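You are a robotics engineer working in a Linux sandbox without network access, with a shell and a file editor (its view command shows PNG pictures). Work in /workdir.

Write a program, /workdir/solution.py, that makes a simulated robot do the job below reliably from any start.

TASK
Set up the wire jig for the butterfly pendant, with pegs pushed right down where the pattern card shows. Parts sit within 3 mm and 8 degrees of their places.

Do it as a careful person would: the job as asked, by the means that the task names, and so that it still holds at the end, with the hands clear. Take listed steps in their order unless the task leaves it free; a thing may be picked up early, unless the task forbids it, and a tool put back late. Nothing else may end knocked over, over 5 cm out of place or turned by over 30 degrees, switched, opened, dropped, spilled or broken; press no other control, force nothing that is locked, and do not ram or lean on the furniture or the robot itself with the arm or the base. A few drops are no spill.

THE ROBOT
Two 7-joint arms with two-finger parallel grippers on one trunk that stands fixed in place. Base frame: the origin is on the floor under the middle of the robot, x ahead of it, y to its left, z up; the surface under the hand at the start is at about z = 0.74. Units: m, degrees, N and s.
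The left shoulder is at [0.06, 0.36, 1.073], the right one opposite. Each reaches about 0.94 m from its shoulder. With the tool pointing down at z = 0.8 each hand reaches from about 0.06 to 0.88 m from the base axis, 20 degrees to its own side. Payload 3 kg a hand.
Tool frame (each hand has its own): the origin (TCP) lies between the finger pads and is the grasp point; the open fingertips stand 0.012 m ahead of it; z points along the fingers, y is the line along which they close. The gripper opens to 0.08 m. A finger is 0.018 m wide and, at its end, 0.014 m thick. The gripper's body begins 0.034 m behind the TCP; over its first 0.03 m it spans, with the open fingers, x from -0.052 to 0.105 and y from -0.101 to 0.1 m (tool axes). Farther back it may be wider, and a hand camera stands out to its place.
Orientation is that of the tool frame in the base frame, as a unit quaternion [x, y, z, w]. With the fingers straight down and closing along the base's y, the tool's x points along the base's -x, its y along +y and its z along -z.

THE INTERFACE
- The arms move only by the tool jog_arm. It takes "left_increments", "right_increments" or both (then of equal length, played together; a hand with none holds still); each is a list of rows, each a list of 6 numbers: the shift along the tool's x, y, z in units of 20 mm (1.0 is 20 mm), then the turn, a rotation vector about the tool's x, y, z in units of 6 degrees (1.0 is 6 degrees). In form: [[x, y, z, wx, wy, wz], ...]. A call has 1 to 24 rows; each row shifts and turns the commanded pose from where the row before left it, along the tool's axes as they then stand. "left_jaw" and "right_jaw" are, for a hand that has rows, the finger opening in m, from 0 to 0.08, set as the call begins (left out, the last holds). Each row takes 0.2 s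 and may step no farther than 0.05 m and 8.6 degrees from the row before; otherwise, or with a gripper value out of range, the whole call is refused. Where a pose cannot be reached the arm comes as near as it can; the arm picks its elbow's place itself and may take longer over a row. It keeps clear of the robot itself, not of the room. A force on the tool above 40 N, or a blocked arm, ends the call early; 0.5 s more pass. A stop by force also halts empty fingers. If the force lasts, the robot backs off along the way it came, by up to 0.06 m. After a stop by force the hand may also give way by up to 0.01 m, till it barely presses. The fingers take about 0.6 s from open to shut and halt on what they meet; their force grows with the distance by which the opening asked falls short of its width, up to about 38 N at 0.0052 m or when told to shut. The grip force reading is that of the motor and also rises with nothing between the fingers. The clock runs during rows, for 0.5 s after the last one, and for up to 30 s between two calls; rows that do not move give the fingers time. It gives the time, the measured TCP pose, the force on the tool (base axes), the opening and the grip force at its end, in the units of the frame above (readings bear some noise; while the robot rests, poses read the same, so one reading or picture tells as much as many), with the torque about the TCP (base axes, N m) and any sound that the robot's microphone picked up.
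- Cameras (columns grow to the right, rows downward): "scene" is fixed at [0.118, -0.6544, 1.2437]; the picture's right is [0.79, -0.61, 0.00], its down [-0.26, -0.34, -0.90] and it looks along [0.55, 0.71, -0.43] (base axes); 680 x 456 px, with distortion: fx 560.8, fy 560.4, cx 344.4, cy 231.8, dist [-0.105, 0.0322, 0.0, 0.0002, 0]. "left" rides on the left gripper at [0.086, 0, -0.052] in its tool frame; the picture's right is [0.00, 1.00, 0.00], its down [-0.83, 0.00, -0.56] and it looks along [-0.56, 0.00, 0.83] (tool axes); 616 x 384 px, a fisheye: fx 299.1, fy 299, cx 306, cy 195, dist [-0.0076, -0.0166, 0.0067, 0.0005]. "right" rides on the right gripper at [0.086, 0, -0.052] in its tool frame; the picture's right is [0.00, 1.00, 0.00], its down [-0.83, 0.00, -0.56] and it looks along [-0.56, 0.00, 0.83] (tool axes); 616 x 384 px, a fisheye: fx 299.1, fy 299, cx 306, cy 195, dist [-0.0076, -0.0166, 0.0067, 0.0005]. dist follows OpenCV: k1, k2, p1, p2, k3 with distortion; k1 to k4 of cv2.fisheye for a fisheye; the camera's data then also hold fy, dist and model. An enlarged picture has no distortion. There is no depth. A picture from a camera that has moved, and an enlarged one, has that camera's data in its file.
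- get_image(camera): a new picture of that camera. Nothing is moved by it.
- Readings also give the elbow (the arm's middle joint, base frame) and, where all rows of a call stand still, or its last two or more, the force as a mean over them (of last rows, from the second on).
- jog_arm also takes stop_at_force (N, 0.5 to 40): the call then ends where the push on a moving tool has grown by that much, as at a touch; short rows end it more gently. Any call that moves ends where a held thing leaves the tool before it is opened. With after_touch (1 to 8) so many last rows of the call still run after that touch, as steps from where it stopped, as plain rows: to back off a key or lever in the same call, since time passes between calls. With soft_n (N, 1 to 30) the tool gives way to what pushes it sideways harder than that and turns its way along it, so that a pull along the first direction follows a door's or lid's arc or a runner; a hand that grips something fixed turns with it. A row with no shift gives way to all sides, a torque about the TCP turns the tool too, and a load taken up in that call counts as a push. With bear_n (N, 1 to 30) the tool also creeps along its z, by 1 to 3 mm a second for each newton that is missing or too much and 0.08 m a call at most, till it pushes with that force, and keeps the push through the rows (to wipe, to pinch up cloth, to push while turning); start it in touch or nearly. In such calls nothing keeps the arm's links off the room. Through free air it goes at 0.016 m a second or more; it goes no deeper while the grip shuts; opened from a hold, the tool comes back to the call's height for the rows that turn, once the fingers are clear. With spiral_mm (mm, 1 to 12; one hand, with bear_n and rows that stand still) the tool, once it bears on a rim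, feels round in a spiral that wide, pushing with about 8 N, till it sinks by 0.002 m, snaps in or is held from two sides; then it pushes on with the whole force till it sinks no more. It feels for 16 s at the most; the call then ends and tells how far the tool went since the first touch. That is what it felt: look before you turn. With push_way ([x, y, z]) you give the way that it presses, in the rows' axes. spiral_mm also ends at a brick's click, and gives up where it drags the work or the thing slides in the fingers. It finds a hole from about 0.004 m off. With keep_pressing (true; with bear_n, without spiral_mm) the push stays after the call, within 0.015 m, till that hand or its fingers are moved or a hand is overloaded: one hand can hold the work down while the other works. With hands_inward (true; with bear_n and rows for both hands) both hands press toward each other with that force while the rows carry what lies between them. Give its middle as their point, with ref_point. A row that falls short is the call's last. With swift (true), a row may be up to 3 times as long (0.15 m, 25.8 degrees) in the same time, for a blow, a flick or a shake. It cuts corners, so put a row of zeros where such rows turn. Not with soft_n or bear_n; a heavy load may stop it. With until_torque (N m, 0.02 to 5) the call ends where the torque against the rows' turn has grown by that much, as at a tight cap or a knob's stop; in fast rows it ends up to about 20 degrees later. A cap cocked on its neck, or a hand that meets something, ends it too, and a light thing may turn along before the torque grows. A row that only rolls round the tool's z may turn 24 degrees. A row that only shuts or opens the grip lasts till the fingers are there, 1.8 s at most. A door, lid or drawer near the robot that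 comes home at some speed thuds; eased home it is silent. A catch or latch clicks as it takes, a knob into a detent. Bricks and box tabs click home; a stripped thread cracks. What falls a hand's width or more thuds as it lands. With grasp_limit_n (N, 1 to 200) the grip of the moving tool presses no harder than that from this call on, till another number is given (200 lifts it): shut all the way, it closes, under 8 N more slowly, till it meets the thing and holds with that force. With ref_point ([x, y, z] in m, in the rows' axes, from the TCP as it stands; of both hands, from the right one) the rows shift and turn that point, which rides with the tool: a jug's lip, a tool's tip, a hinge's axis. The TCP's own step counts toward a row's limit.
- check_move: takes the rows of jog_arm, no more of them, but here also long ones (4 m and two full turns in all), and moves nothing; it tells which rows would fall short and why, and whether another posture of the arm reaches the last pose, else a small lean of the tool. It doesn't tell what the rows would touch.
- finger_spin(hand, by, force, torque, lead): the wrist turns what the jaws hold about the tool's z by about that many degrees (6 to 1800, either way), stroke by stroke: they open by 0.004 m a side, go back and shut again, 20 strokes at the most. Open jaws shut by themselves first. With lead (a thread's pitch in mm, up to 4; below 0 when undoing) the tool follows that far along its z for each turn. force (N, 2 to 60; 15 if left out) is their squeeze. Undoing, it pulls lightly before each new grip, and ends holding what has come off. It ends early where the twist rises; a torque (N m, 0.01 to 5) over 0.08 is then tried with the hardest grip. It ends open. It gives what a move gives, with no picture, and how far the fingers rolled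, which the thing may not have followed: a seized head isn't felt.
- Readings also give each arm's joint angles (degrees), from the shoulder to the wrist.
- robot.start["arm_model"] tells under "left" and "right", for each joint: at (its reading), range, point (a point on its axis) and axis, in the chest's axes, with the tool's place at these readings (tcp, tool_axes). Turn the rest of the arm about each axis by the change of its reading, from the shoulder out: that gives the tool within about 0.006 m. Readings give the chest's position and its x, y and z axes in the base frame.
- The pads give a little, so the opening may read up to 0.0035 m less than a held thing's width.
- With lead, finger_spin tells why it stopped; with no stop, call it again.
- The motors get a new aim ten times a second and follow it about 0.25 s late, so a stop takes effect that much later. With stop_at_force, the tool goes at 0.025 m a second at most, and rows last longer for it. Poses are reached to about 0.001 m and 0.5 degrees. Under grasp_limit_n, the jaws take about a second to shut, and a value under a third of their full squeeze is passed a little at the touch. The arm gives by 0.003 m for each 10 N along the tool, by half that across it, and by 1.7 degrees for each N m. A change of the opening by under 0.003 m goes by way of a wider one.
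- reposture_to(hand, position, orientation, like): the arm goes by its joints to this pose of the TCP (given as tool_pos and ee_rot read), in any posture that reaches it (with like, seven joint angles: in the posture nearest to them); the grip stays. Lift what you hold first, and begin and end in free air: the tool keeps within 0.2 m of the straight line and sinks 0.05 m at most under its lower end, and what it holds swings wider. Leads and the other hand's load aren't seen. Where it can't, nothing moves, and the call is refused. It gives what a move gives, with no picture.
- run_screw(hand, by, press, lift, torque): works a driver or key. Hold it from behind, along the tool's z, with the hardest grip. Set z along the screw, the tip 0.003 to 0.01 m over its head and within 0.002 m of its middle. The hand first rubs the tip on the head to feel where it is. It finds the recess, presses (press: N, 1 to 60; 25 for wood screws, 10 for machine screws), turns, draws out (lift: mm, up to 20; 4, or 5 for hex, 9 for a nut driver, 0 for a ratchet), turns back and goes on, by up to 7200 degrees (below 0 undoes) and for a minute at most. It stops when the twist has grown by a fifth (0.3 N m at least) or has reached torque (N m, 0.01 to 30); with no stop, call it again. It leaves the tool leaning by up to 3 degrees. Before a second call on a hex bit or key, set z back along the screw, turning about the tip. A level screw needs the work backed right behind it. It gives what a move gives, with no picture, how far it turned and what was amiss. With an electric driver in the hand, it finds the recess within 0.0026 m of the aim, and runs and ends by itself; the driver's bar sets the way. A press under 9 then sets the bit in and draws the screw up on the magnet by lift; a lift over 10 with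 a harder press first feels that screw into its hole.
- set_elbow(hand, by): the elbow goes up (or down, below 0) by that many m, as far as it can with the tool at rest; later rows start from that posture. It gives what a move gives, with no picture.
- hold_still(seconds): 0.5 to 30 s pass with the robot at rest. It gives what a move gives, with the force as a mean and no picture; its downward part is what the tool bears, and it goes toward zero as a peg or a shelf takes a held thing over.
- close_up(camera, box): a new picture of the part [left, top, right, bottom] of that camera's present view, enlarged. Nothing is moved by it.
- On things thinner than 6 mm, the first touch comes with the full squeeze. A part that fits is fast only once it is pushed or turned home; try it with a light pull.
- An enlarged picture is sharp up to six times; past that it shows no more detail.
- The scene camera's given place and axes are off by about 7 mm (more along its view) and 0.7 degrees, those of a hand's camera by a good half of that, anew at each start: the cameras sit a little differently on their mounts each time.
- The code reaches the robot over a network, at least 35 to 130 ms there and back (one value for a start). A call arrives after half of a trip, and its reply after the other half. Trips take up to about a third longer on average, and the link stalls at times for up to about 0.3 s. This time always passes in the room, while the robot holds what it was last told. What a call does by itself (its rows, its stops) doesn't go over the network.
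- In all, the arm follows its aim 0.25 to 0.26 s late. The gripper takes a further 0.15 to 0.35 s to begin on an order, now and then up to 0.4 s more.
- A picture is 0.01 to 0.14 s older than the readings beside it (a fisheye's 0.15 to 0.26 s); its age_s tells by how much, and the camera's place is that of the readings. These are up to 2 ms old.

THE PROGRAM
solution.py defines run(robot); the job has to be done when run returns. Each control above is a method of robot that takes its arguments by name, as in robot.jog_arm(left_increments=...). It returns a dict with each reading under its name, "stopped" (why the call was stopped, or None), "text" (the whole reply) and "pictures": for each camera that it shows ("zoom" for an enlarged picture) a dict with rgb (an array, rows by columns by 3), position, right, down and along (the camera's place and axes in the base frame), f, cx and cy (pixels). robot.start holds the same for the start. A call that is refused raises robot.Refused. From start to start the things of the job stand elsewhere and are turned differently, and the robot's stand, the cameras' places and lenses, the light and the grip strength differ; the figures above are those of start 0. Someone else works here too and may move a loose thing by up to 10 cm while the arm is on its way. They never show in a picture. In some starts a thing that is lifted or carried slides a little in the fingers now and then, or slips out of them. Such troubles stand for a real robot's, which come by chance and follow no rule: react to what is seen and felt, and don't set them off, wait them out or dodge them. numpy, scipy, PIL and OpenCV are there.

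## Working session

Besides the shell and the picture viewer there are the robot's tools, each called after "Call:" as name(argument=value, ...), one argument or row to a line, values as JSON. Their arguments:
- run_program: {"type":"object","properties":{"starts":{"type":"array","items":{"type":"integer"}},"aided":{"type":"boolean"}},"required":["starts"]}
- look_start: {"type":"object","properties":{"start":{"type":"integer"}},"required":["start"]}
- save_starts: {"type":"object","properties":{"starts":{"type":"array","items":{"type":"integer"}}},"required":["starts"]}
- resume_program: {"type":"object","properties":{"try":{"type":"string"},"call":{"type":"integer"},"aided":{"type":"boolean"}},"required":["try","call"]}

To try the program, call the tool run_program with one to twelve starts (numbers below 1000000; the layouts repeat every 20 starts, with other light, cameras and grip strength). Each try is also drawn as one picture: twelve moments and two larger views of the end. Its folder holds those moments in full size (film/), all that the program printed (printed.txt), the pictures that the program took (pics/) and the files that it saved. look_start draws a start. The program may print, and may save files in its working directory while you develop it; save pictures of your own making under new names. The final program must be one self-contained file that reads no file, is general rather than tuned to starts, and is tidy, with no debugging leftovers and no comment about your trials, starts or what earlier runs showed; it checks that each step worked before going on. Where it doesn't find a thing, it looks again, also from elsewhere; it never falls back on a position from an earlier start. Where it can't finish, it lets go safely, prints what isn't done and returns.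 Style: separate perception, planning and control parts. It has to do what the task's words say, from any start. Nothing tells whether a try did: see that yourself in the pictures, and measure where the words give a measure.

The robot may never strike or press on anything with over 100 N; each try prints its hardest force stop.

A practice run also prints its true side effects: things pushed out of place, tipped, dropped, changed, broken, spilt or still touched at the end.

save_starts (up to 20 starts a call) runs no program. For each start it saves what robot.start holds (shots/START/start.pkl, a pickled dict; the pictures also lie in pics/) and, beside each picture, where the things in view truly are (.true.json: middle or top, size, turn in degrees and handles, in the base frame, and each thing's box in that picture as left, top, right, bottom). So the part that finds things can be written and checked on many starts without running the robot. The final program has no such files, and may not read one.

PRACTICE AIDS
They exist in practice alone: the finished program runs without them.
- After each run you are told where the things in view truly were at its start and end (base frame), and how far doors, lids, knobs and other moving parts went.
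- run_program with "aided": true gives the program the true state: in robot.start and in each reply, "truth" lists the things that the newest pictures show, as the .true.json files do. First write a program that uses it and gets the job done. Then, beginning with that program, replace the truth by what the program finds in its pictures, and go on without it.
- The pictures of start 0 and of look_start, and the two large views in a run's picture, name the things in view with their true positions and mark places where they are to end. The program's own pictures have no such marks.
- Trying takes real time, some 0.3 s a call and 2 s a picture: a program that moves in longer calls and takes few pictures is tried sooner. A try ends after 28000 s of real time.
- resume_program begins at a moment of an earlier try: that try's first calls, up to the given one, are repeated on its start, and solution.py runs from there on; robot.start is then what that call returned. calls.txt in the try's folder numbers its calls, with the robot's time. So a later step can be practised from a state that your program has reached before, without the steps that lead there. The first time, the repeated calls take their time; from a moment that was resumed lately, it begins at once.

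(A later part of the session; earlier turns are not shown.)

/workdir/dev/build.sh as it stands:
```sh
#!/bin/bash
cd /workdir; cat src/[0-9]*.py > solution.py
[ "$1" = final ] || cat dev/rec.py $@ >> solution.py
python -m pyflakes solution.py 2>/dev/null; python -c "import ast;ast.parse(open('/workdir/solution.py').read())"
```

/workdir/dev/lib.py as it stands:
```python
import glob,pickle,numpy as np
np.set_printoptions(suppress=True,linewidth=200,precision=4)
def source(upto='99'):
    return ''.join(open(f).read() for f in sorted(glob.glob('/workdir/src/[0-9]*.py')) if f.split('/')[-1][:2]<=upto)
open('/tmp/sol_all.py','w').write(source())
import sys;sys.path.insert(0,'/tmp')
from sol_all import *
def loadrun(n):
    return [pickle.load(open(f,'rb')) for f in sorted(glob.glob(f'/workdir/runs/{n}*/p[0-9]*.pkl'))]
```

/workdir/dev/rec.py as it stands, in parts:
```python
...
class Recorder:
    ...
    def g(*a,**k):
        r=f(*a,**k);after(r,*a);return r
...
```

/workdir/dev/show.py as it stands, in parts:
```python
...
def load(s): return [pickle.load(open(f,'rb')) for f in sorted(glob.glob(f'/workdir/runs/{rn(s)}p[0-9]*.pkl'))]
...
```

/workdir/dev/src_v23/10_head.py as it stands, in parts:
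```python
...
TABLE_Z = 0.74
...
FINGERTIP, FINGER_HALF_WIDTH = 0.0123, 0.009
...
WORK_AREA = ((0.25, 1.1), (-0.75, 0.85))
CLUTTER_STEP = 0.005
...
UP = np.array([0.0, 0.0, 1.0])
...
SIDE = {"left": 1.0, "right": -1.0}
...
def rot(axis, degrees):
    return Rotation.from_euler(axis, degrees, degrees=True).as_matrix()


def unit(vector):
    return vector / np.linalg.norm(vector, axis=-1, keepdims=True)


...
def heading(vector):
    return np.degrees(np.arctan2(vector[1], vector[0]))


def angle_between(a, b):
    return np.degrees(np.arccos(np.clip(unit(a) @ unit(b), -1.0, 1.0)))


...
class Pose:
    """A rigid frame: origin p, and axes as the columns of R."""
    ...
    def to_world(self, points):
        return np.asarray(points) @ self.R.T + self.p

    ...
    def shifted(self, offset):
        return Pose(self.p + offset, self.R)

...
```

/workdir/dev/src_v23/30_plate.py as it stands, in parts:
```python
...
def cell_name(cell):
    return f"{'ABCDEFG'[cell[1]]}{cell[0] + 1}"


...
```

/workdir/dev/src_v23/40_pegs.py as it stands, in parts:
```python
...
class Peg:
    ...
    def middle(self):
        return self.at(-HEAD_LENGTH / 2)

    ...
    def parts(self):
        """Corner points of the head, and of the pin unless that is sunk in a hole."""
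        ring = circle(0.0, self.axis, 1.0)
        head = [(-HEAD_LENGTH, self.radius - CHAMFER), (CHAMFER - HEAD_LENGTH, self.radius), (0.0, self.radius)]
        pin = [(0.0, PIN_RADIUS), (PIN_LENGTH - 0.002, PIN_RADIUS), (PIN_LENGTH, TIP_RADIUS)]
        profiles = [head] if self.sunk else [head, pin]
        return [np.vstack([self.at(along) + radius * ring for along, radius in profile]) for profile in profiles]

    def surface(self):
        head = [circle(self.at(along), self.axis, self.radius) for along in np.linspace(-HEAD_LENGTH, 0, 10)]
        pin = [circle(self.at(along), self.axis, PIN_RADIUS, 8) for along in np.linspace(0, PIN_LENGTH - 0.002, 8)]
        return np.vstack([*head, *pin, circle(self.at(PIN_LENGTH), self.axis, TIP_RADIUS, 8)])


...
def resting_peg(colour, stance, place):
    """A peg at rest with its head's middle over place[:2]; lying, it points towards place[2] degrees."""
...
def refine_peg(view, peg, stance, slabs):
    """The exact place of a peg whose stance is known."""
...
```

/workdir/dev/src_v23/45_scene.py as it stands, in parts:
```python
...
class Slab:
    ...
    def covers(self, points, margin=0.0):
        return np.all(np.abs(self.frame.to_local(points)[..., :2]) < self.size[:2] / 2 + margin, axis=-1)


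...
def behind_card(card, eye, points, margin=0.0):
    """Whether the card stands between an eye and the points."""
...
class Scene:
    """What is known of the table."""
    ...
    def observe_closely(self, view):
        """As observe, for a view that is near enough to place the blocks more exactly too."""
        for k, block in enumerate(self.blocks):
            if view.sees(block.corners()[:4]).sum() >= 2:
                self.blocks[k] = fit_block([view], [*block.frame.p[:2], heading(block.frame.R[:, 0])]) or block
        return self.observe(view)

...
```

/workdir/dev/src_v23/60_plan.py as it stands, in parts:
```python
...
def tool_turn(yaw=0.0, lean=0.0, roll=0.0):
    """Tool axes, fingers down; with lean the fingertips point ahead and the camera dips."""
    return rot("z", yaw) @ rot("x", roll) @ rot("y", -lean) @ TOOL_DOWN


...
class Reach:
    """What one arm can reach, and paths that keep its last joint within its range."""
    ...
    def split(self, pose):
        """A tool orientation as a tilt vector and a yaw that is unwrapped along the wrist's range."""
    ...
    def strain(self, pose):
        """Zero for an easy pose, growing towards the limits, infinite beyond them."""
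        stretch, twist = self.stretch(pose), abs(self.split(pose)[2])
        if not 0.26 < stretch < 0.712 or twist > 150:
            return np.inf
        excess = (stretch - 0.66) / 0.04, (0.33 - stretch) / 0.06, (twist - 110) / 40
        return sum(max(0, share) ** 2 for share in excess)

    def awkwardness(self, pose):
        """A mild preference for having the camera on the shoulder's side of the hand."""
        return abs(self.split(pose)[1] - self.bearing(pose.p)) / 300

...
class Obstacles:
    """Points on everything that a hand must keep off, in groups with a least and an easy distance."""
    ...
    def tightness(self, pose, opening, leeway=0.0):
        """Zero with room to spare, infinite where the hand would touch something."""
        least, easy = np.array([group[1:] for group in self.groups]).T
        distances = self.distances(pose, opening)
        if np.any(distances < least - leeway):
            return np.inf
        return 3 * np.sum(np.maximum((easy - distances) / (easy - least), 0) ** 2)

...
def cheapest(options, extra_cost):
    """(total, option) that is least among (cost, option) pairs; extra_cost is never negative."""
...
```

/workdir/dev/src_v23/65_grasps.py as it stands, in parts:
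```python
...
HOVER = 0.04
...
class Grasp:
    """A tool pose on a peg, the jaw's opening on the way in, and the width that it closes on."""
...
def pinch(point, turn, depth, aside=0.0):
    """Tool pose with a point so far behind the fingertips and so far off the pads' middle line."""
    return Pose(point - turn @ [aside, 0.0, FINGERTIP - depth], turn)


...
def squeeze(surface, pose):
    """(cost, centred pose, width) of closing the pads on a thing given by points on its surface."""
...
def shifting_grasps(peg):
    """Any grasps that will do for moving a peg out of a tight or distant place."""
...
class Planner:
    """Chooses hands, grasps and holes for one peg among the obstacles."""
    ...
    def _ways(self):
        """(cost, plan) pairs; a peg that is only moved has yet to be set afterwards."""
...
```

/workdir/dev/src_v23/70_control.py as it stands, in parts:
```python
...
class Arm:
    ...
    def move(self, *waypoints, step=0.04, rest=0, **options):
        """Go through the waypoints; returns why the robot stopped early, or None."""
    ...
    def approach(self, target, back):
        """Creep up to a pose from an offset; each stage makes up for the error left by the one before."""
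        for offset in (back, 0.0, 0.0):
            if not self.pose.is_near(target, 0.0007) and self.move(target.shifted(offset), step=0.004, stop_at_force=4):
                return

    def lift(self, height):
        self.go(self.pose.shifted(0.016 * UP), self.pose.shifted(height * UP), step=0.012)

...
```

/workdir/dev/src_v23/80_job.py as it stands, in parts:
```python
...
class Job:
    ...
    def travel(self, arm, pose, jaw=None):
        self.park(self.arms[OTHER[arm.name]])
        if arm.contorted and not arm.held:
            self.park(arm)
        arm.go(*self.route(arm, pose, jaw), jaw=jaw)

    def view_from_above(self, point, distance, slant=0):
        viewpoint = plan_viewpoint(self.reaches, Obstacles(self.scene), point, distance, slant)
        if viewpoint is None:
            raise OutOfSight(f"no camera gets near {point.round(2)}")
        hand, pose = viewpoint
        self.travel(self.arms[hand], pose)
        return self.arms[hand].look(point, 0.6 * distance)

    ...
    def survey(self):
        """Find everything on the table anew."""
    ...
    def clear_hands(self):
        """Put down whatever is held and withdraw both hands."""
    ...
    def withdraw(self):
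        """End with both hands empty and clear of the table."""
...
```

```bash
cd /workdir; cat dev/t_plan.py dev/t_tight.py dev/show.py
```

```text
from show import *
import time
W=pickle.load(open('worlds.pkl','rb'))
for s in map(int,sys.argv[1:]) if len(sys.argv)>1 else range(20):
    sc=W[s];st=pickle.load(open(f'../shots/{s}/start.pkl','rb'));R={h:Reach(h,st) for h in SIDE};t0=time.time();out=[]
    for tr in sorted([t for t in sc.tracks if t.colour!='green' and t.confidence>0.7],key=lambda t:(t.peg.lying,t.stance[1])):
        if not sc.open_cells(tr.colour): continue
        P=Planner(sc,R,tr);p=P.plan()
        if p is None: out.append(f'NONE {tr.colour} {tr.peg.middle[:2].round(2)} {tr.stance[0]}');continue
        d=P.obstacles.distances(p.grasp.pose,p.grasp.opening)*1e3
        if p.placer is None or d[0]<3 or d[1:].min()<5 or p.lean>15: out.append(f"{tr.colour} {tr.peg.middle[:2].round(2)} {tr.stance[0][:5]} {'L%d'%p.lean if p.placer else 'SHIFT%d'%(p.grasp.width*1e3)} {d.astype(int)}")
        sc.tracks.remove(tr);sc.seated[p.cell or sc.open_cells(tr.colour)[0]]=tr.colour
    print(s,'%.0fs'%(time.time()-t0),len(sc.seated),'; '.join(out))
from show import *
W=pickle.load(open('worlds.pkl','rb'));ims=[]
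for s,x,y in eval(sys.argv[1]):
    sc=W[s];st=pickle.load(open(f'../shots/{s}/start.pkl','rb'));R={h:Reach(h,st) for h in SIDE}
    tr=min(sc.tracks,key=lambda t:np.linalg.norm(t.peg.middle[:2]-[x,y]));O=Obstacles(sc,tr);h='left' if y>0 else 'right';L=[]
    print(s,tr.peg.at(-.003),heading(tr.peg.axis),min(truth(s),key=lambda t:np.linalg.norm(np.subtract(t['centre'][:2],[x,y])))['centre'])
    for c,g in list(shifting_grasps(tr.peg))+list(pin_grasps(tr.peg)):
        if c<np.inf and R[h].strain(g.pose)<np.inf:
            d=O.distances(g.pose,g.opening);L.append((d[[0,2,3]].min(),c,d,g))
    for m,c,d,g in sorted(L,key=lambda l:-l[0])[:3]: print('  c%.1f'%c,(d*1e3).round(1),'yaw %.0f'%R[h].split(g.pose)[1],'lean %.0f'%np.degrees(-np.arcsin(g.pose.R[2,0])),'w %.0f'%(g.width*1e3),g.pose.to_local(tr.peg.middle)*1e3)
    v=min(views(s,['peg']),key=lambda v:np.linalg.norm(np.subtract(v.rec['tag'][1]['centre'][:2],[x,y])));im=v.rgb.copy()
    for q in [card_corners(sc.card)[[0,1,3,2]]]+[b.corners()[[0,1,3,2]] for b in sc.blocks]: cv2.polylines(im,[v.project(q).round().astype(np.int32)],True,(255,0,255),1)
    for q in tr.peg.parts(): cv2.polylines(im,[cv2.convexHull(v.project(q).round().astype(np.int32))],True,(0,255,0),1)
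    ims.append(im)
montage(ims,3,500,'v1.png')
from lib import *
import sys
def montage(ims,cols,size,out,labels=None):
    o=[]
    for k,im in enumerate(ims):
        im=np.ascontiguousarray(im)
        if im.ndim==2: im=np.dstack([im]*3)
        im=np.clip(im,0,255).astype(np.uint8)
        s=size/im.shape[1];im=cv2.resize(im,None,fx=s,fy=s,interpolation=cv2.INTER_AREA if s<1 else cv2.INTER_CUBIC)
        if labels: cv2.putText(im,str(labels[k]),(3,12),0,0.4,(255,255,0),1)
        o.append(im)
    rows=[]
    for i in range(0,len(o),cols):
        r=o[i:i+cols];h=max(m.shape[0] for m in r);c=np.zeros((h,size*cols,3),np.uint8)
        for j,m in enumerate(r):c[:m.shape[0],j*size:j*size+min(size,m.shape[1])]=m[:,:size]
        rows.append(c)
    cv2.imwrite(out,np.vstack(rows)[...,::-1])
def rn(s): return f'008_start{s}/' if s<10 else f'009_start{s}/'
def load(s): return [pickle.load(open(f,'rb')) for f in sorted(glob.glob(f'/workdir/runs/{rn(s)}p[0-9]*.pkl'))]
if __name__=='__main__':
    P=load(0)
    montage([p['rgb'] for p in P if p['tag'] in('survey','card')],3,616,'v1.png')
def cal(s): return {h:Pose(*k) for h,k in pickle.load(open('/workdir/dev/cal.pkl','rb'))[s].items()}
def views(s,tags):
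    c=cal(s); out=[]
    for p in load(s):
        if (p['tag'] if isinstance(p['tag'],str) else p['tag'][0]) in tags:
            v=mkview(p,c[p['cam']]); v.rec=p; out.append(v)
    return out
def truth(s):
    out=[]
    for p in load(s):
        for t in p['truth']:
            if not any(t['name']==o['name'] and np.linalg.norm(np.subtract(t['centre'],o['centre']))<0.01 for o in out): out.append(t)
    return out
def mkview(p,c=None):
    st,h=p['state'],p['cam']
    return View(p,Pose(np.array(st[h+'_tool_pos']),Rotation.from_quat(st[h+'_ee_rot']).as_matrix()),st[h+'_grip_width'],c)
def rv(p):
    v=mkview(p,p['cor'] and Pose(*p['cor']));v.rec=p
    if 'lut' in p: v.rgb=cv2.LUT(v.rgb,p['lut'])
    return v
def rslabs(p): return [Slab(Pose(a,b),c) for a,b,c in p['slabs']]
def draw(im,v,peg,col=(0,255,0)):
    for q in peg.parts(): cv2.polylines(im,[cv2.convexHull(v.project(q).round().astype(np.int32))],True,col,1)
def near(p,name,pt): return min([t for t in p['truth'] if name in t['name']],key=lambda t:np.linalg.norm(t['centre']-pt),default=None)
def recs(pat):
    for d in sorted(glob.glob(f'/workdir/runs/{pat}*')):
        for k,f in enumerate(sorted(glob.glob(d+'/p[0-9]*.pkl'))):
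            p=pickle.load(open(f,'rb'))
            if 'lut' not in p: p['lut']=lut_of(int(d.split('start')[-1]),p['cam'])
            yield d.split('/')[-1].replace('_start','/')+':'+str(k),p
def crop(im,v,pt,half):
    c=v.project(pt);h=int(v.focal[0]*half/np.linalg.norm(pt-v.pose.p));return cv2.getRectSubPix(im,(2*h,2*h),tuple(map(float,c)))

import functools
@functools.cache
def lut_of(s,h):
    st=pickle.load(open(f'/workdir/shots/{s}/start.pkl','rb'))
    return colour_balance(View(st['pictures'][h],Pose(np.array(st[h+'_tool_pos']),Rotation.from_quat(st[h+'_ee_rot']).as_matrix()),0.08))
```

```bash
cd /workdir; cat > dev/x_drag.py <<'E'

def run(robot):
    r=Recorder(robot);j=r.job=Job(r);j.clear_hands();j.survey();sc=j.scene
    def room(t): return cKDTree(np.vstack([g[0] for g in Obstacles(sc,t).groups])[:,:2]).query(t.peg.middle[:2])[0]
    tr=max([t for t in sc.tracks if t.colour=='black' and t.peg.lying and t.confidence>1],key=room)
    hand='left' if tr.peg.middle[1]>0 else 'right';arm=j.arms[hand];home=tr.peg.middle.copy();mid=home
    def true(pt): 
        t=min([t for t in r.truth if 'black' in t['name']],key=lambda t:np.linalg.norm(t['centre']-pt));return np.array(t['centre'])
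    last=None
    for turn,lean,roll,F in [(0,0,0,3),(90,0,0,3),(0,20,0,3),(0,-20,0,3),(40,30,0,3),(0,45,0,3),(90,0,15,3),(90,0,-15,3),(30,20,15,3),(0,20,15,3),(0,20,0,6),(None,0,0,0)]:
        v=j.view_from_above(mid,0.18);mid=true(mid);v=j.view_from_above(mid,0.18)
        tr=min([t for t in sc.observe_closely(v) if t.colour=='black'],key=lambda t:np.linalg.norm(t.peg.middle-mid))
        peg=refine_peg(v,tr.peg,tr.stance,sc.slabs)
        if last: print('   moved along %.1f across %.1f turned %.0f'%((peg.middle-last[0].middle)@last[1]*1e3,np.cross(peg.middle-last[0].middle,last[1])[2]*1e3,angle_between(peg.axis,last[0].axis)))
        if turn is None: break
        way=peg.axis*(1 if (home-peg.middle)@peg.axis>0 else -1);last=peg,way
        c=np.array([0.009*np.sign(lean)*-1,0.014*np.sign(roll)*-1 if roll else 0.004,FINGERTIP])
        opts=[]
        for f in (0,180):
            R=tool_turn(heading(peg.axis)+turn+f,lean,roll)
            c[0]=-0.009*np.sign(round(R[2,0],3));c[1]=-0.014*np.sign(round(R[2,1],3)) or 0.004
            opts.append(Pose(peg.middle+peg.radius*UP-R@c,R))
        pose=min(opts,key=lambda p:arm.reach.strain(p)+arm.reach.awkwardness(p))
        j.travel(arm,pose.shifted(HOVER*UP),jaw=0.0)
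        arm.approach(pose.shifted(0.004*UP),0.015*UP)
        s=arm.move(pose.shifted(-0.006*UP),step=0.001,stop_at_force=2)
        z0=arm.pose.p[2]-pose.p[2];p0=arm.pose.p
        s2=arm.move(arm.pose.shifted(0.03*way),step=0.003,bear_n=F,push_way=(-UP@arm.pose.R).tolist())
        print(turn,lean,roll,F,'touch %.1f'%(z0*1e3),bool(s),'end %.1f'%((arm.pose.p[2]-pose.p[2])*1e3),'hand %.1f'%((arm.pose.p-p0)@way*1e3),arm.readings[hand+'_ft_force'],s2)
        arm.lift(HOVER);mid=peg.middle+0.03*way
    j.withdraw()
E
dev/build.sh dev/x_drag.py
```

```text
(no output)
```

Call:
run_program(
  starts=[1017,1011],
  aided=true,
)

```text
start 1017: the program ran to its end; ended at 325 s after 173 calls; force stops 0; side effects: none; picture: runs/024_start1017/film.png
truly, at the start (base frame, m): wire jig plate middle [0.676, -0.035, 0.748], turned 86.0 degrees; blue jig peg middle [0.723, 0.303, 0.755], turned 154.0 degrees; gold jig peg middle [0.776, 0.368, 0.755], turned -132.0 degrees; red jig peg middle [0.704, 0.169, 0.761], turned 90.0 degrees; black jig peg middle [0.828, 0.215, 0.746], turned 87.0 degrees; black jig peg middle [0.752, 0.121, 0.761], turned 90.0 degrees; black jig peg middle [0.588, -0.424, 0.746], turned 15.0 degrees; red jig peg middle [0.678, -0.187, 0.755], turned 151.0 degrees; blue jig peg middle [0.694, -0.318, 0.761], turned 102.0 degrees; red jig peg middle [0.704, -0.365, 0.761], turned 102.0 degrees; black jig peg middle [0.752, -0.209, 0.746], turned 93.0 degrees; gold jig peg middle [0.816, -0.299, 0.755], turned 83.0 degrees; green jig peg middle [0.656, 0.121, 0.761], turned 90.0 degrees; green jig peg middle [0.637, -0.281, 0.761], turned 102.0 degrees; green jig peg middle [0.704, 0.121, 0.761], turned 90.0 degrees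; pale peg block middle [0.704, 0.169, 0.749], turned -90.0 degrees
truly, at the end (base frame, m): wire jig plate middle [0.676, -0.035, 0.748], turned 86.0 degrees; blue jig peg middle [0.723, 0.303, 0.755], turned 154.0 degrees; gold jig peg middle [0.776, 0.368, 0.755], turned -132.0 degrees; red jig peg middle [0.704, 0.169, 0.761], turned 90.0 degrees; black jig peg middle [0.828, 0.215, 0.746], turned 87.0 degrees; black jig peg middle [0.752, 0.121, 0.761], turned 90.0 degrees; black jig peg middle [0.593, -0.426, 0.746], turned 9.0 degrees; red jig peg middle [0.678, -0.187, 0.755], turned 151.0 degrees; blue jig peg middle [0.694, -0.318, 0.761], turned 102.0 degrees; red jig peg middle [0.704, -0.365, 0.761], turned 102.0 degrees; black jig peg middle [0.752, -0.209, 0.746], turned 93.0 degrees; gold jig peg middle [0.816, -0.299, 0.755], turned 83.0 degrees; green jig peg middle [0.637, -0.281, 0.761], turned 102.0 degrees; dark peg block middle [0.694, -0.318, 0.749], turned -78.0 degrees; pale peg block middle [0.704, 0.169, 0.749], turned -90.0 degrees; green jig peg middle [0.656, 0.121, 0.761], turned 90.0 degrees
0 0 0 3 touch -0.7 True end -0.8 hand 30.6 [0.0, 0.2, -0.8] None
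   moved along 8.8 across 1.3 turned 1
90 0 0 3 touch -0.7 True end 0.2 hand 30.8 [0.5, 1.4, 5.9] None
   moved along 16.2 across -1.0 turned 2
0 20 0 3 touch -0.6 True end -4.5 hand 30.0 [-0.3, 0.5, 0.5] None
   moved along 5.9 across -0.7 turned 2
0 -20 0 3 touch -0.9 True end -6.1 hand 29.4 [-0.2, 0.0, 0.0] None
   moved along 3.1 across 0.4 turned 0
40 30 0 3 touch -0.8 True end -3.5 hand 31.1 [-0.6, 0.3, 0.5] None
   moved along 7.0 across -1.2 turned 1
0 45 0 3 touch 5.0 True end 4.0 hand 29.4 [0.0, -1.8, 4.0] None
   moved along -0.1 across 0.2 turned 1
90 0 15 3 touch -1.0 True end -6.6 hand 29.7 [0.5, -0.5, -0.3] None
   moved along 3.2 across -0.2 turned 0
90 0 -15 3 touch -0.9 True end -5.0 hand 30.1 [-0.1, -0.3, 0.2] None
   moved along 4.4 across 0.3 turned 0
30 20 15 3 touch -1.5 True end -2.2 hand 29.4 [0.2, 1.0, 0.4] None
   moved along 8.3 across -0.8 turned 0
0 20 15 3 touch -1.2 True end -3.2 hand 29.5 [0.3, -0.1, 0.3] None
   moved along 9.3 across -0.1 turned 6
0 20 0 6 touch -0.6 True end -5.5 hand 30.8 [-0.9, 0.4, 0.0] None
   moved along 6.0 across -0.8 turned 1

start 1011: the program ran to its end; ended at 351 s after 173 calls; force stops 0; side effects: none; picture: runs/024_start1011/film.png
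truly, at the start (base frame, m): wire jig plate middle [0.555, 0.08, 0.748], turned -172.0 degrees; blue jig peg middle [0.651, 0.474, 0.755], turned -113.0 degrees; gold jig peg middle [0.556, 0.307, 0.755], turned -174.0 degrees; red jig peg middle [0.66, 0.292, 0.761], turned 91.0 degrees; black jig peg middle [0.786, 0.369, 0.746], turned 58.0 degrees; black jig peg middle [0.753, 0.106, 0.746], turned -76.0 degrees; black jig peg middle [0.507, -0.179, 0.746], turned -150.0 degrees; red jig peg middle [0.635, -0.068, 0.755], turned -168.0 degrees; blue jig peg middle [0.67, -0.19, 0.761], turned 90.0 degrees; red jig peg middle [0.67, -0.238, 0.761], turned 90.0 degrees; black jig peg middle [0.773, -0.148, 0.746], turned 85.0 degrees; gold jig peg middle [0.746, -0.287, 0.755], turned 129.0 degrees; green jig peg middle [0.613, 0.243, 0.761], turned 91.0 degrees; green jig peg middle [0.661, 0.244, 0.761], turned 91.0 degrees; green jig peg middle [0.622, -0.142, 0.761], turned 90.0 degrees; pale peg block middle [0.66, 0.292, 0.749], turned -89.0 degrees
truly, at the end (base frame, m): wire jig plate middle [0.555, 0.08, 0.748], turned -172.0 degrees; blue jig peg middle [0.651, 0.474, 0.755], turned -113.0 degrees; gold jig peg middle [0.556, 0.307, 0.755], turned -174.0 degrees; red jig peg middle [0.66, 0.292, 0.761], turned 91.0 degrees; black jig peg middle [0.786, 0.369, 0.746], turned 58.0 degrees; black jig peg middle [0.753, 0.106, 0.746], turned -76.0 degrees; black jig peg middle [0.511, -0.178, 0.746], turned -150.0 degrees; red jig peg middle [0.635, -0.068, 0.755], turned -168.0 degrees; blue jig peg middle [0.67, -0.19, 0.761], turned 90.0 degrees; red jig peg middle [0.67, -0.238, 0.761], turned 90.0 degrees; black jig peg middle [0.773, -0.148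, 0.746], turned 85.0 degrees; gold jig peg middle [0.746, -0.287, 0.755], turned 129.0 degrees; pale peg block middle [0.66, 0.292, 0.749], turned -89.0 degrees; green jig peg middle [0.613, 0.243, 0.761], turned 91.0 degrees; green jig peg middle [0.661, 0.244, 0.761], turned 91.0 degrees; dark peg block middle [0.67, -0.19, 0.749], turned -90.0 degrees
0 0 0 3 touch -0.3 True end -1.9 hand 30.0 [0.2, -0.6, 0.0] None
   moved along 6.4 across -1.9 turned 0
90 0 0 3 touch -0.8 True end -0.9 hand 30.3 [0.9, -0.4, 2.1] None
   moved along 15.8 across 1.7 turned 0
0 20 0 3 touch -0.7 True end -4.6 hand 30.4 [0.6, 0.3, 0.3] None
   moved along 5.4 across 0.1 turned 0
0 -20 0 3 touch -0.6 True end -7.6 hand 29.6 [-0.4, 0.4, 0.1] None
   moved along 0.1 across 0.4 turned 0
40 30 0 3 touch -1.1 True end -4.0 hand 28.9 [0.3, 0.0, -0.3] None
   moved along 3.5 across -0.2 turned 0
0 45 0 3 touch 4.7 True end 3.5 hand 28.3 [-0.7, 2.8, 4.1] None
   moved along -0.0 across -0.4 turned 0
90 0 15 3 touch -1.0 True end -5.8 hand 30.3 [-0.4, -0.3, 2.1] None
   moved along 3.2 across -0.1 turned 0
90 0 -15 3 touch -0.8 True end -3.1 hand 28.8 [0.5, -0.1, 1.2] None
   moved along 9.5 across 0.3 turned 1
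30 20 15 3 touch -1.0 True end -5.4 hand 30.9 [-0.7, -0.4, 1.0] None
   moved along 4.4 across 0.3 turned 1
0 20 15 3 touch -1.0 True end -4.3 hand 29.3 [0.7, 0.2, -0.3] None
   moved along 5.7 across 0.3 turned 0
0 20 0 6 touch -0.8 True end -7.2 hand 30.9 [-0.5, -1.1, -0.6] None
   moved along 2.3 across 0.6 turned 0
```

```bash
cd /workdir/dev; nproc; cat lib.py; cat > t_cover.py <<'E'
from show import *
import time,copy,multiprocessing as mp
W=pickle.load(open('worlds.pkl','rb'))
PAT={}
for col,cs in dict(gold='B2 B8',blue='F3 F7',red='C5 E5 G5',black='A4 A6 D3 D7').items():
    for c in cs.split():
        PAT[[k for k in itertools.product(range(9),range(9)) if k[0]<9 and k[1]<9 and (lambda: (k[0]<7 or k[1]<7))() and (lambda: (lambda f:f)(None) or True)() and (lambda: (cell_name(k)==c) if max(k)<7 or True and _ok(k) else False)()][0] if False else c]=col
def world(s):
    o=W[s];sc=Scene();sc.plate,sc.card,sc.pattern,sc.blocks,sc.heights=o.plate,o.card,o.pattern,o.blocks,o.heights
    sc.tracks=[t for t in o.tracks if t.colour=='green' and t.confidence>0.7]
    st=pickle.load(open(f'../shots/{s}/start.pkl','rb'))
    return sc,{h:Reach(h,st) for h in SIDE}
class T:
    confidence=3
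    def __init__(s,peg,stance): s.peg,s.stance,s.colour=peg,stance,peg.colour
def cases(s,n):
    rng=np.random.default_rng(s);sc,_=world(s);out=[]
    loose=[t for t in W[s].tracks if t.colour!='green' and t.confidence>1.2 and t.stance[1]==TABLE_Z]
    while len(out)<n:
        t=loose[rng.integers(len(loose))];a=rng.uniform(0,7);d=rng.uniform(0.03,0.10)
        peg=resting_peg(t.colour,t.stance,(*(t.peg.middle[:2]+d*np.array([np.cos(a),np.sin(a)])),rng.uniform(0,360)))
        P=np.vstack(peg.parts())
        if any(b.covers(P,0.001).any() for b in sc.slabs) or behind_card(sc.card,sc.card.p+100*UP,P,0.002).any() or P[:,0].max()>0.92: continue
        i=np.round((P[:,:2]-np.array(WORK_AREA)[:,0])/CLUTTER_STEP).astype(int)
        if (sc.heights[tuple(i.T)]>0).any(): continue
        out.append((s,peg,t.stance))
    return out
def setup(case):
    s,peg,stance=case;sc,R=world(s);tr=T(peg,stance);sc.tracks.append(tr)
    last=[c for c in sc.pattern if sc.pattern[c]==peg.colour][-1];sc.seated=[c for c in sc.pattern if c!=last]
    return sc,R,tr
def ev(case):
    sc,R,tr=setup(case);t0=time.time()
    for lee in (0,0.001,0.003):
        P=Planner(sc,R,tr);P.leeway=lee;c,p=cheapest(P._ways(),lambda p:0)
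        if p: break
    return lee if p else None,c,p,time.time()-t0
if __name__=='__main__':
    C=[c for s in range(20) for c in cases(s,int(sys.argv[1]))]
    with mp.Pool() as pool: res=pool.map(ev,C,1)
    pickle.dump((C,res),open(sys.argv[2],'wb'))
    import collections
    print(collections.Counter((c[2][0],r[0],r[2] and ('set' if r[2].placer else 'shift')) for c,r in zip(C,res)).most_common(), np.mean([r[3] for r in res]))
E
python - <<'E'
import re
s=open('/workdir/dev/t_cover.py').read()
i=s.index('PAT={}');j=s.index('def world')
open('/workdir/dev/t_cover.py','w').write(s[:i]+s[j:])
E
time OMP_NUM_THREADS=1 timeout 550 python t_cover.py 20 cover0.pkl
```

```text
2
import glob,pickle,numpy as np
np.set_printoptions(suppress=True,linewidth=200,precision=4)
def source(upto='99'):
    return ''.join(open(f).read() for f in sorted(glob.glob('/workdir/src/[0-9]*.py')) if f.split('/')[-1][:2]<=upto)
open('/tmp/sol_all.py','w').write(source())
import sys;sys.path.insert(0,'/tmp')
from sol_all import *
def loadrun(n):
    return [pickle.load(open(f,'rb')) for f in sorted(glob.glob(f'/workdir/runs/{n}*/p[0-9]*.pkl'))]
[(('on its pin', 0, 'set'), 205), (('lying', 0, 'set'), 130), (('lying', 0, 'shift'), 57), (('lying', None, None), 4), (('on its pin', None, None), 4)] 0.46047009706497194
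real	1m33.170s
user	3m2.861s
sys	0m0.610s
```

```bash
cd /workdir/dev; cat > t_cover2.py <<'E'
from t_cover import *
def hard(c):
    sc,R,tr=setup(c);m=c[1].middle
    return m[0]>0.80 or any(b.covers(m,0.02) for b in sc.slabs) or behind_card(sc.card,sc.card.p+100*UP,m,0.05) or ndimage.maximum_filter(sc.heights,13)[tuple(np.round((m[:2]-np.array(WORK_AREA)[:,0])/CLUTTER_STEP).astype(int))]>0
if __name__=='__main__':
    C=[c for s in range(20) for c in cases(s,100)];C=[c for c in C if hard(c)];print(len(C))
    with mp.Pool() as pool: res=pool.map(ev,C,1)
    pickle.dump((C,res),open('cover1.pkl','wb'))
    import collections
    print(collections.Counter((c[2][0],r[0],r[2] and ('set' if r[2].placer else 'shift')) for c,r in zip(C,res)).most_common())
    for c,r in zip(C,res):
        if r[0]!=0:
            sc,R,tr=setup(c);O=Obstacles(sc,tr)
            d=[cKDTree(g[0][g[0][:,2]<0.77][:,:2]).query(c[1].middle[:2])[0]*1e3 for g in O.groups]
            print(c[0],c[1].colour,c[2][0][-3:],c[1].middle[:2].round(3),int(heading(c[1].axis)),r[0],np.array(d).astype(int))
E
time OMP_NUM_THREADS=1 timeout 570 python t_cover2.py
```

```text
468
[(('on its pin', 0, 'set'), 195), (('lying', 0, 'shift'), 152), (('lying', 0, 'set'), 69), (('lying', None, None), 21), (('on its pin', None, None), 17), (('on its pin', 0.003, 'set'), 5), (('lying', 0.003, 'shift'), 4), (('lying', 0.001, 'shift'), 2), (('on its pin', 0.001, 'set'), 1), (('lying', 0.003, 'set'), 1), (('on its pin', 0, 'shift'), 1)]
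3 gold pin [0.807 0.217] -180 0.003 [ 66 130  21  62]
3 gold pin [0.825 0.218] -180 None [ 83 148  35  53]
4 black ing [ 0.857 -0.105] 30 None [  6  59  22 159]
4 black ing [0.868 0.051] -75 None [ 15  48  11 229]
4 black ing [0.866 0.117] -120 0.003 [ 22  75  13 170]
4 black ing [0.87  0.104] 96 0.003 [ 18  69   9 179]
4 black ing [0.869 0.096] 112 0.001 [ 16  63  10 187]
5 black ing [ 0.799 -0.148] -103 None [ 57 177  20  16]
5 black ing [0.877 0.335] -132 None [125 196 102  30]
5 black ing [ 0.754 -0.057] -117 0.001 [ 16 128  19 115]
5 black ing [0.876 0.327] 134 None [125 194  98  38]
5 black ing [0.856 0.297] 158 None [106 170  69  70]
5 black ing [0.871 0.335] 176 None [119 191  97  30]
5 black ing [0.875 0.307] -144 None [124 190  90  58]
6 red pin [ 0.846 -0.159] -180 None [100 213  57  46]
6 red pin [ 0.846 -0.175] -180 0.003 [ 98 214  64  30]
6 red pin [ 0.827 -0.158] -180 None [ 82 195  39  47]
6 red pin [ 0.849 -0.183] -180 0.003 [ 99 217  71  23]
6 red pin [ 0.864 -0.157] -180 None [118 231  74  53]
6 red pin [ 0.82  -0.178] -180 0.003 [ 71 188  46  26]
6 red pin [ 0.867 -0.165] -180 None [120 234  79  45]
6 red pin [ 0.824 -0.191] -180 0.001 [ 74 194  59  14]
6 red pin [ 0.869 -0.193] -180 None [118 239  93  16]
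6 red pin [ 0.857 -0.188] -180 None [106 226  80  22]
6 red pin [ 0.844 -0.167] -180 None [ 97 211  58  37]
8 black ing [ 0.844 -0.126] -68 None [ 97 215  30  29]
9 black ing [0.811 0.314] 47 None [ 82 172  40  24]
10 black ing [0.818 0.191] -37 None [ 76 147  47  36]
10 black ing [0.839 0.182] 174 None [ 97 165  63  34]
10 black ing [0.798 0.195] -12 0.003 [ 57 130  36  47]
10 black ing [0.844 0.203] -25 None [102 176  76  13]
10 black ing [0.823 0.193] -36 None [ 81 153  53  31]
10 black ing [0.816 0.226] -18 None [ 74 160  72  14]
10 black ing [0.848 0.197] -143 None [106 178  76  18]
10 gold pin [ 0.832 -0.286] -180 None [115 238  45  19]
10 black ing [0.816 0.187] 164 None [ 75 145  44  40]
11 black ing [ 0.726 -0.103] 173 0.003 [ 15 102  62 135]
12 gold pin [ 0.885 -0.172] -180 None [143 256  89  38]
12 gold pin [ 0.86  -0.188] -180 None [117 234  75  19]
12 gold pin [ 0.881 -0.175] -180 None [139 253  87  34]
12 gold pin [ 0.85  -0.172] -180 None [108 222  58  33]
12 gold pin [ 0.843 -0.182] -180 0.003 [101 216  58  23]
12 gold pin [ 0.887 -0.194] -180 None [145 262 100  16]
12 gold pin [ 0.839 -0.179] -180 None [ 96 211  53  26]
12 gold pin [ 0.857 -0.163] -180 None [114 227  60  42]
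16 gold ing [ 0.907 -0.138] -166 None [114 230  82  22]
16 gold ing [ 0.873 -0.128] 21 None [ 80 195  49  26]
17 gold pin [ 0.89  -0.276] -180 None [128 245  52  28]
18 black ing [ 0.829 -0.05 ] 107 0.003 [ 20 102  67 135]
19 gold ing [ 0.891 -0.13 ] -25 None [ 98 213  32  24]
19 gold ing [ 0.879 -0.12 ] -16 None [ 86 199  20  34]
real	2m33.177s
user	4m59.012s
sys	0m0.945s
```

```bash
cd /workdir/dev; cat > t_cover3.py <<'E'
from t_cover import *
C,res=pickle.load(open('cover1.pkl','rb'))
H=[c for c,r in zip(C,res) if r[0] is None]
H+=[(4,resting_peg('black',('lying',TABLE_Z),(0.843,-0.1085,-175)),('lying',TABLE_Z)),(5,resting_peg('black',('lying',TABLE_Z),(0.847,0.295,-111)),('lying',TABLE_Z))]
def rake(G):
    for c,g in G:
        for sh in (-1,-0.5,0.5,1):
            off=sh*(0.079-g.opening)/2
            yield c+1,Grasp(g.pose.shifted(off*unit(g.pose.R[:,1]*[1,1,0])),g.opening+2*abs(off),g.width)
def rolled(peg):
    S=peg.surface()
    for yaw,lean,roll in itertools.product(range(0,360,15),(0,12,-12,24,-24),(-18,-9,9,18)):
        R=tool_turn(heading(peg.axis)+yaw,lean,roll)
        for aside in (-0.004,0,0.004):
            pose=pinch(peg.middle,R,0.007,aside);_,pose,w=squeeze(S,pose)
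            low=pose.to_world([[x,y*(w/2+0.0165),FINGERTIP] for x in (-.009,.009) for y in (-1,1)])[:,2].min()
            pose=pose.shifted(-R[:,2]*max(TABLE_Z+0.001-low,0))
            c,pose,w=squeeze(S,pose)
            if c<np.inf: yield c,Grasp(pose,w+0.005,w)
def pushes(peg):
    S=peg.surface()
    for d,yaw,lean,roll,op in itertools.product(range(120,241,30),range(0,360,15),(0,15,-15,30,-30),(0,-12,12),(0,0.08)):
        R=tool_turn(yaw,lean,roll);way=rot('z',d)@[1,0,0]
        f=-np.sign(R[:,1]@way) or 1
        tip=np.array([[x,f*y,FINGERTIP] for x in (-.009,.009) for y in ((.04,.054) if op else (-.014,.014))])@R.T
        allt=np.array([[x,y*(op/2+.014),FINGERTIP] for x in (-.009,.009) for y in (-1,1)])@R.T
        p=peg.middle-tip.mean(0);p=p-way*(((tip+p)@way).max()-(S@way).min()+0.002);p[2]=TABLE_Z+0.004-allt[:,2].min()
        if (tip+p)[:,2].min()<peg.middle[2]: yield 0,Grasp(Pose(p,R),op,0)
def ev3(case):
    sc,R,tr=setup(case);O=Obstacles(sc,tr);peg=tr.peg;out=[]
    G=[o for o in shifting_grasps(peg) if o[0]<np.inf]
    sets=[G,list(rake(G)),list(rolled(peg)),list(pushes(peg))]
    for cl in (0,0.02):
        O.groups[3]=(O.groups[3][0]-cl*UP,0,0.014)
        out.append(''.join('X' if any(R[h].strain(g.pose)<np.inf and O.tightness(g.pose,g.opening,0.001)<np.inf for h in R for c,g in GG) else '.' for GG in sets))
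    return out
if __name__=='__main__':
    with mp.Pool() as pool: r=pool.map(ev3,H,1)
    for c,o in zip(H,r): print(c[0],c[1].colour,c[2][0][-3:],c[1].middle[:2].round(3),int(heading(c[1].axis)),*o)
E
time OMP_NUM_THREADS=1 timeout 570 python t_cover3.py
```

```text
3 gold pin [0.825 0.218] -180 .XXX .XXX
4 black ing [ 0.857 -0.105] 30 ...X ...X
4 black ing [0.868 0.051] -75 .... ....
5 black ing [ 0.799 -0.148] -103 .... ....
5 black ing [0.877 0.335] -132 .... .X.X
5 black ing [0.876 0.327] 134 ...X .X.X
5 black ing [0.856 0.297] 158 .... ...X
5 black ing [0.871 0.335] 176 .X.X .X.X
5 black ing [0.875 0.307] -144 ...X ...X
6 red pin [ 0.846 -0.159] -180 .... .X.X
6 red pin [ 0.827 -0.158] -180 .X.. .X.X
6 red pin [ 0.864 -0.157] -180 .... ....
6 red pin [ 0.867 -0.165] -180 .... ....
6 red pin [ 0.869 -0.193] -180 .... .X.X
6 red pin [ 0.857 -0.188] -180 .... .X.X
6 red pin [ 0.844 -0.167] -180 .... .X.X
8 black ing [ 0.844 -0.126] -68 .X.X .X.X
9 black ing [0.811 0.314] 47 .X.X .X.X
10 black ing [0.818 0.191] -37 ...X .X.X
10 black ing [0.839 0.182] 174 .... ...X
10 black ing [0.844 0.203] -25 .... ...X
10 black ing [0.823 0.193] -36 ...X .X.X
10 black ing [0.816 0.226] -18 .X.X XX.X
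10 black ing [0.848 0.197] -143 .... ...X
10 gold pin [ 0.832 -0.286] -180 .XXX XXXX
10 black ing [0.816 0.187] 164 ...X .X.X
12 gold pin [ 0.885 -0.172] -180 .... ....
12 gold pin [ 0.86  -0.188] -180 .... .XX.
12 gold pin [ 0.881 -0.175] -180 .... ....
12 gold pin [ 0.85  -0.172] -180 .... X..X
12 gold pin [ 0.887 -0.194] -180 .... ....
12 gold pin [ 0.839 -0.179] -180 .XXX .XXX
12 gold pin [ 0.857 -0.163] -180 .... ....
16 gold ing [ 0.907 -0.138] -166 .... ....
16 gold ing [ 0.873 -0.128] 21 .... ..X.
17 gold pin [ 0.89  -0.276] -180 .... ....
19 gold ing [ 0.891 -0.13 ] -25 .... ....
19 gold ing [ 0.879 -0.12 ] -16 .... .X..
4 black ing [ 0.843 -0.108] -175 ...X ...X
5 black ing [0.847 0.295] -111 ...X ...X
real	1m56.305s
user	3m40.174s
sys	0m0.171s
```

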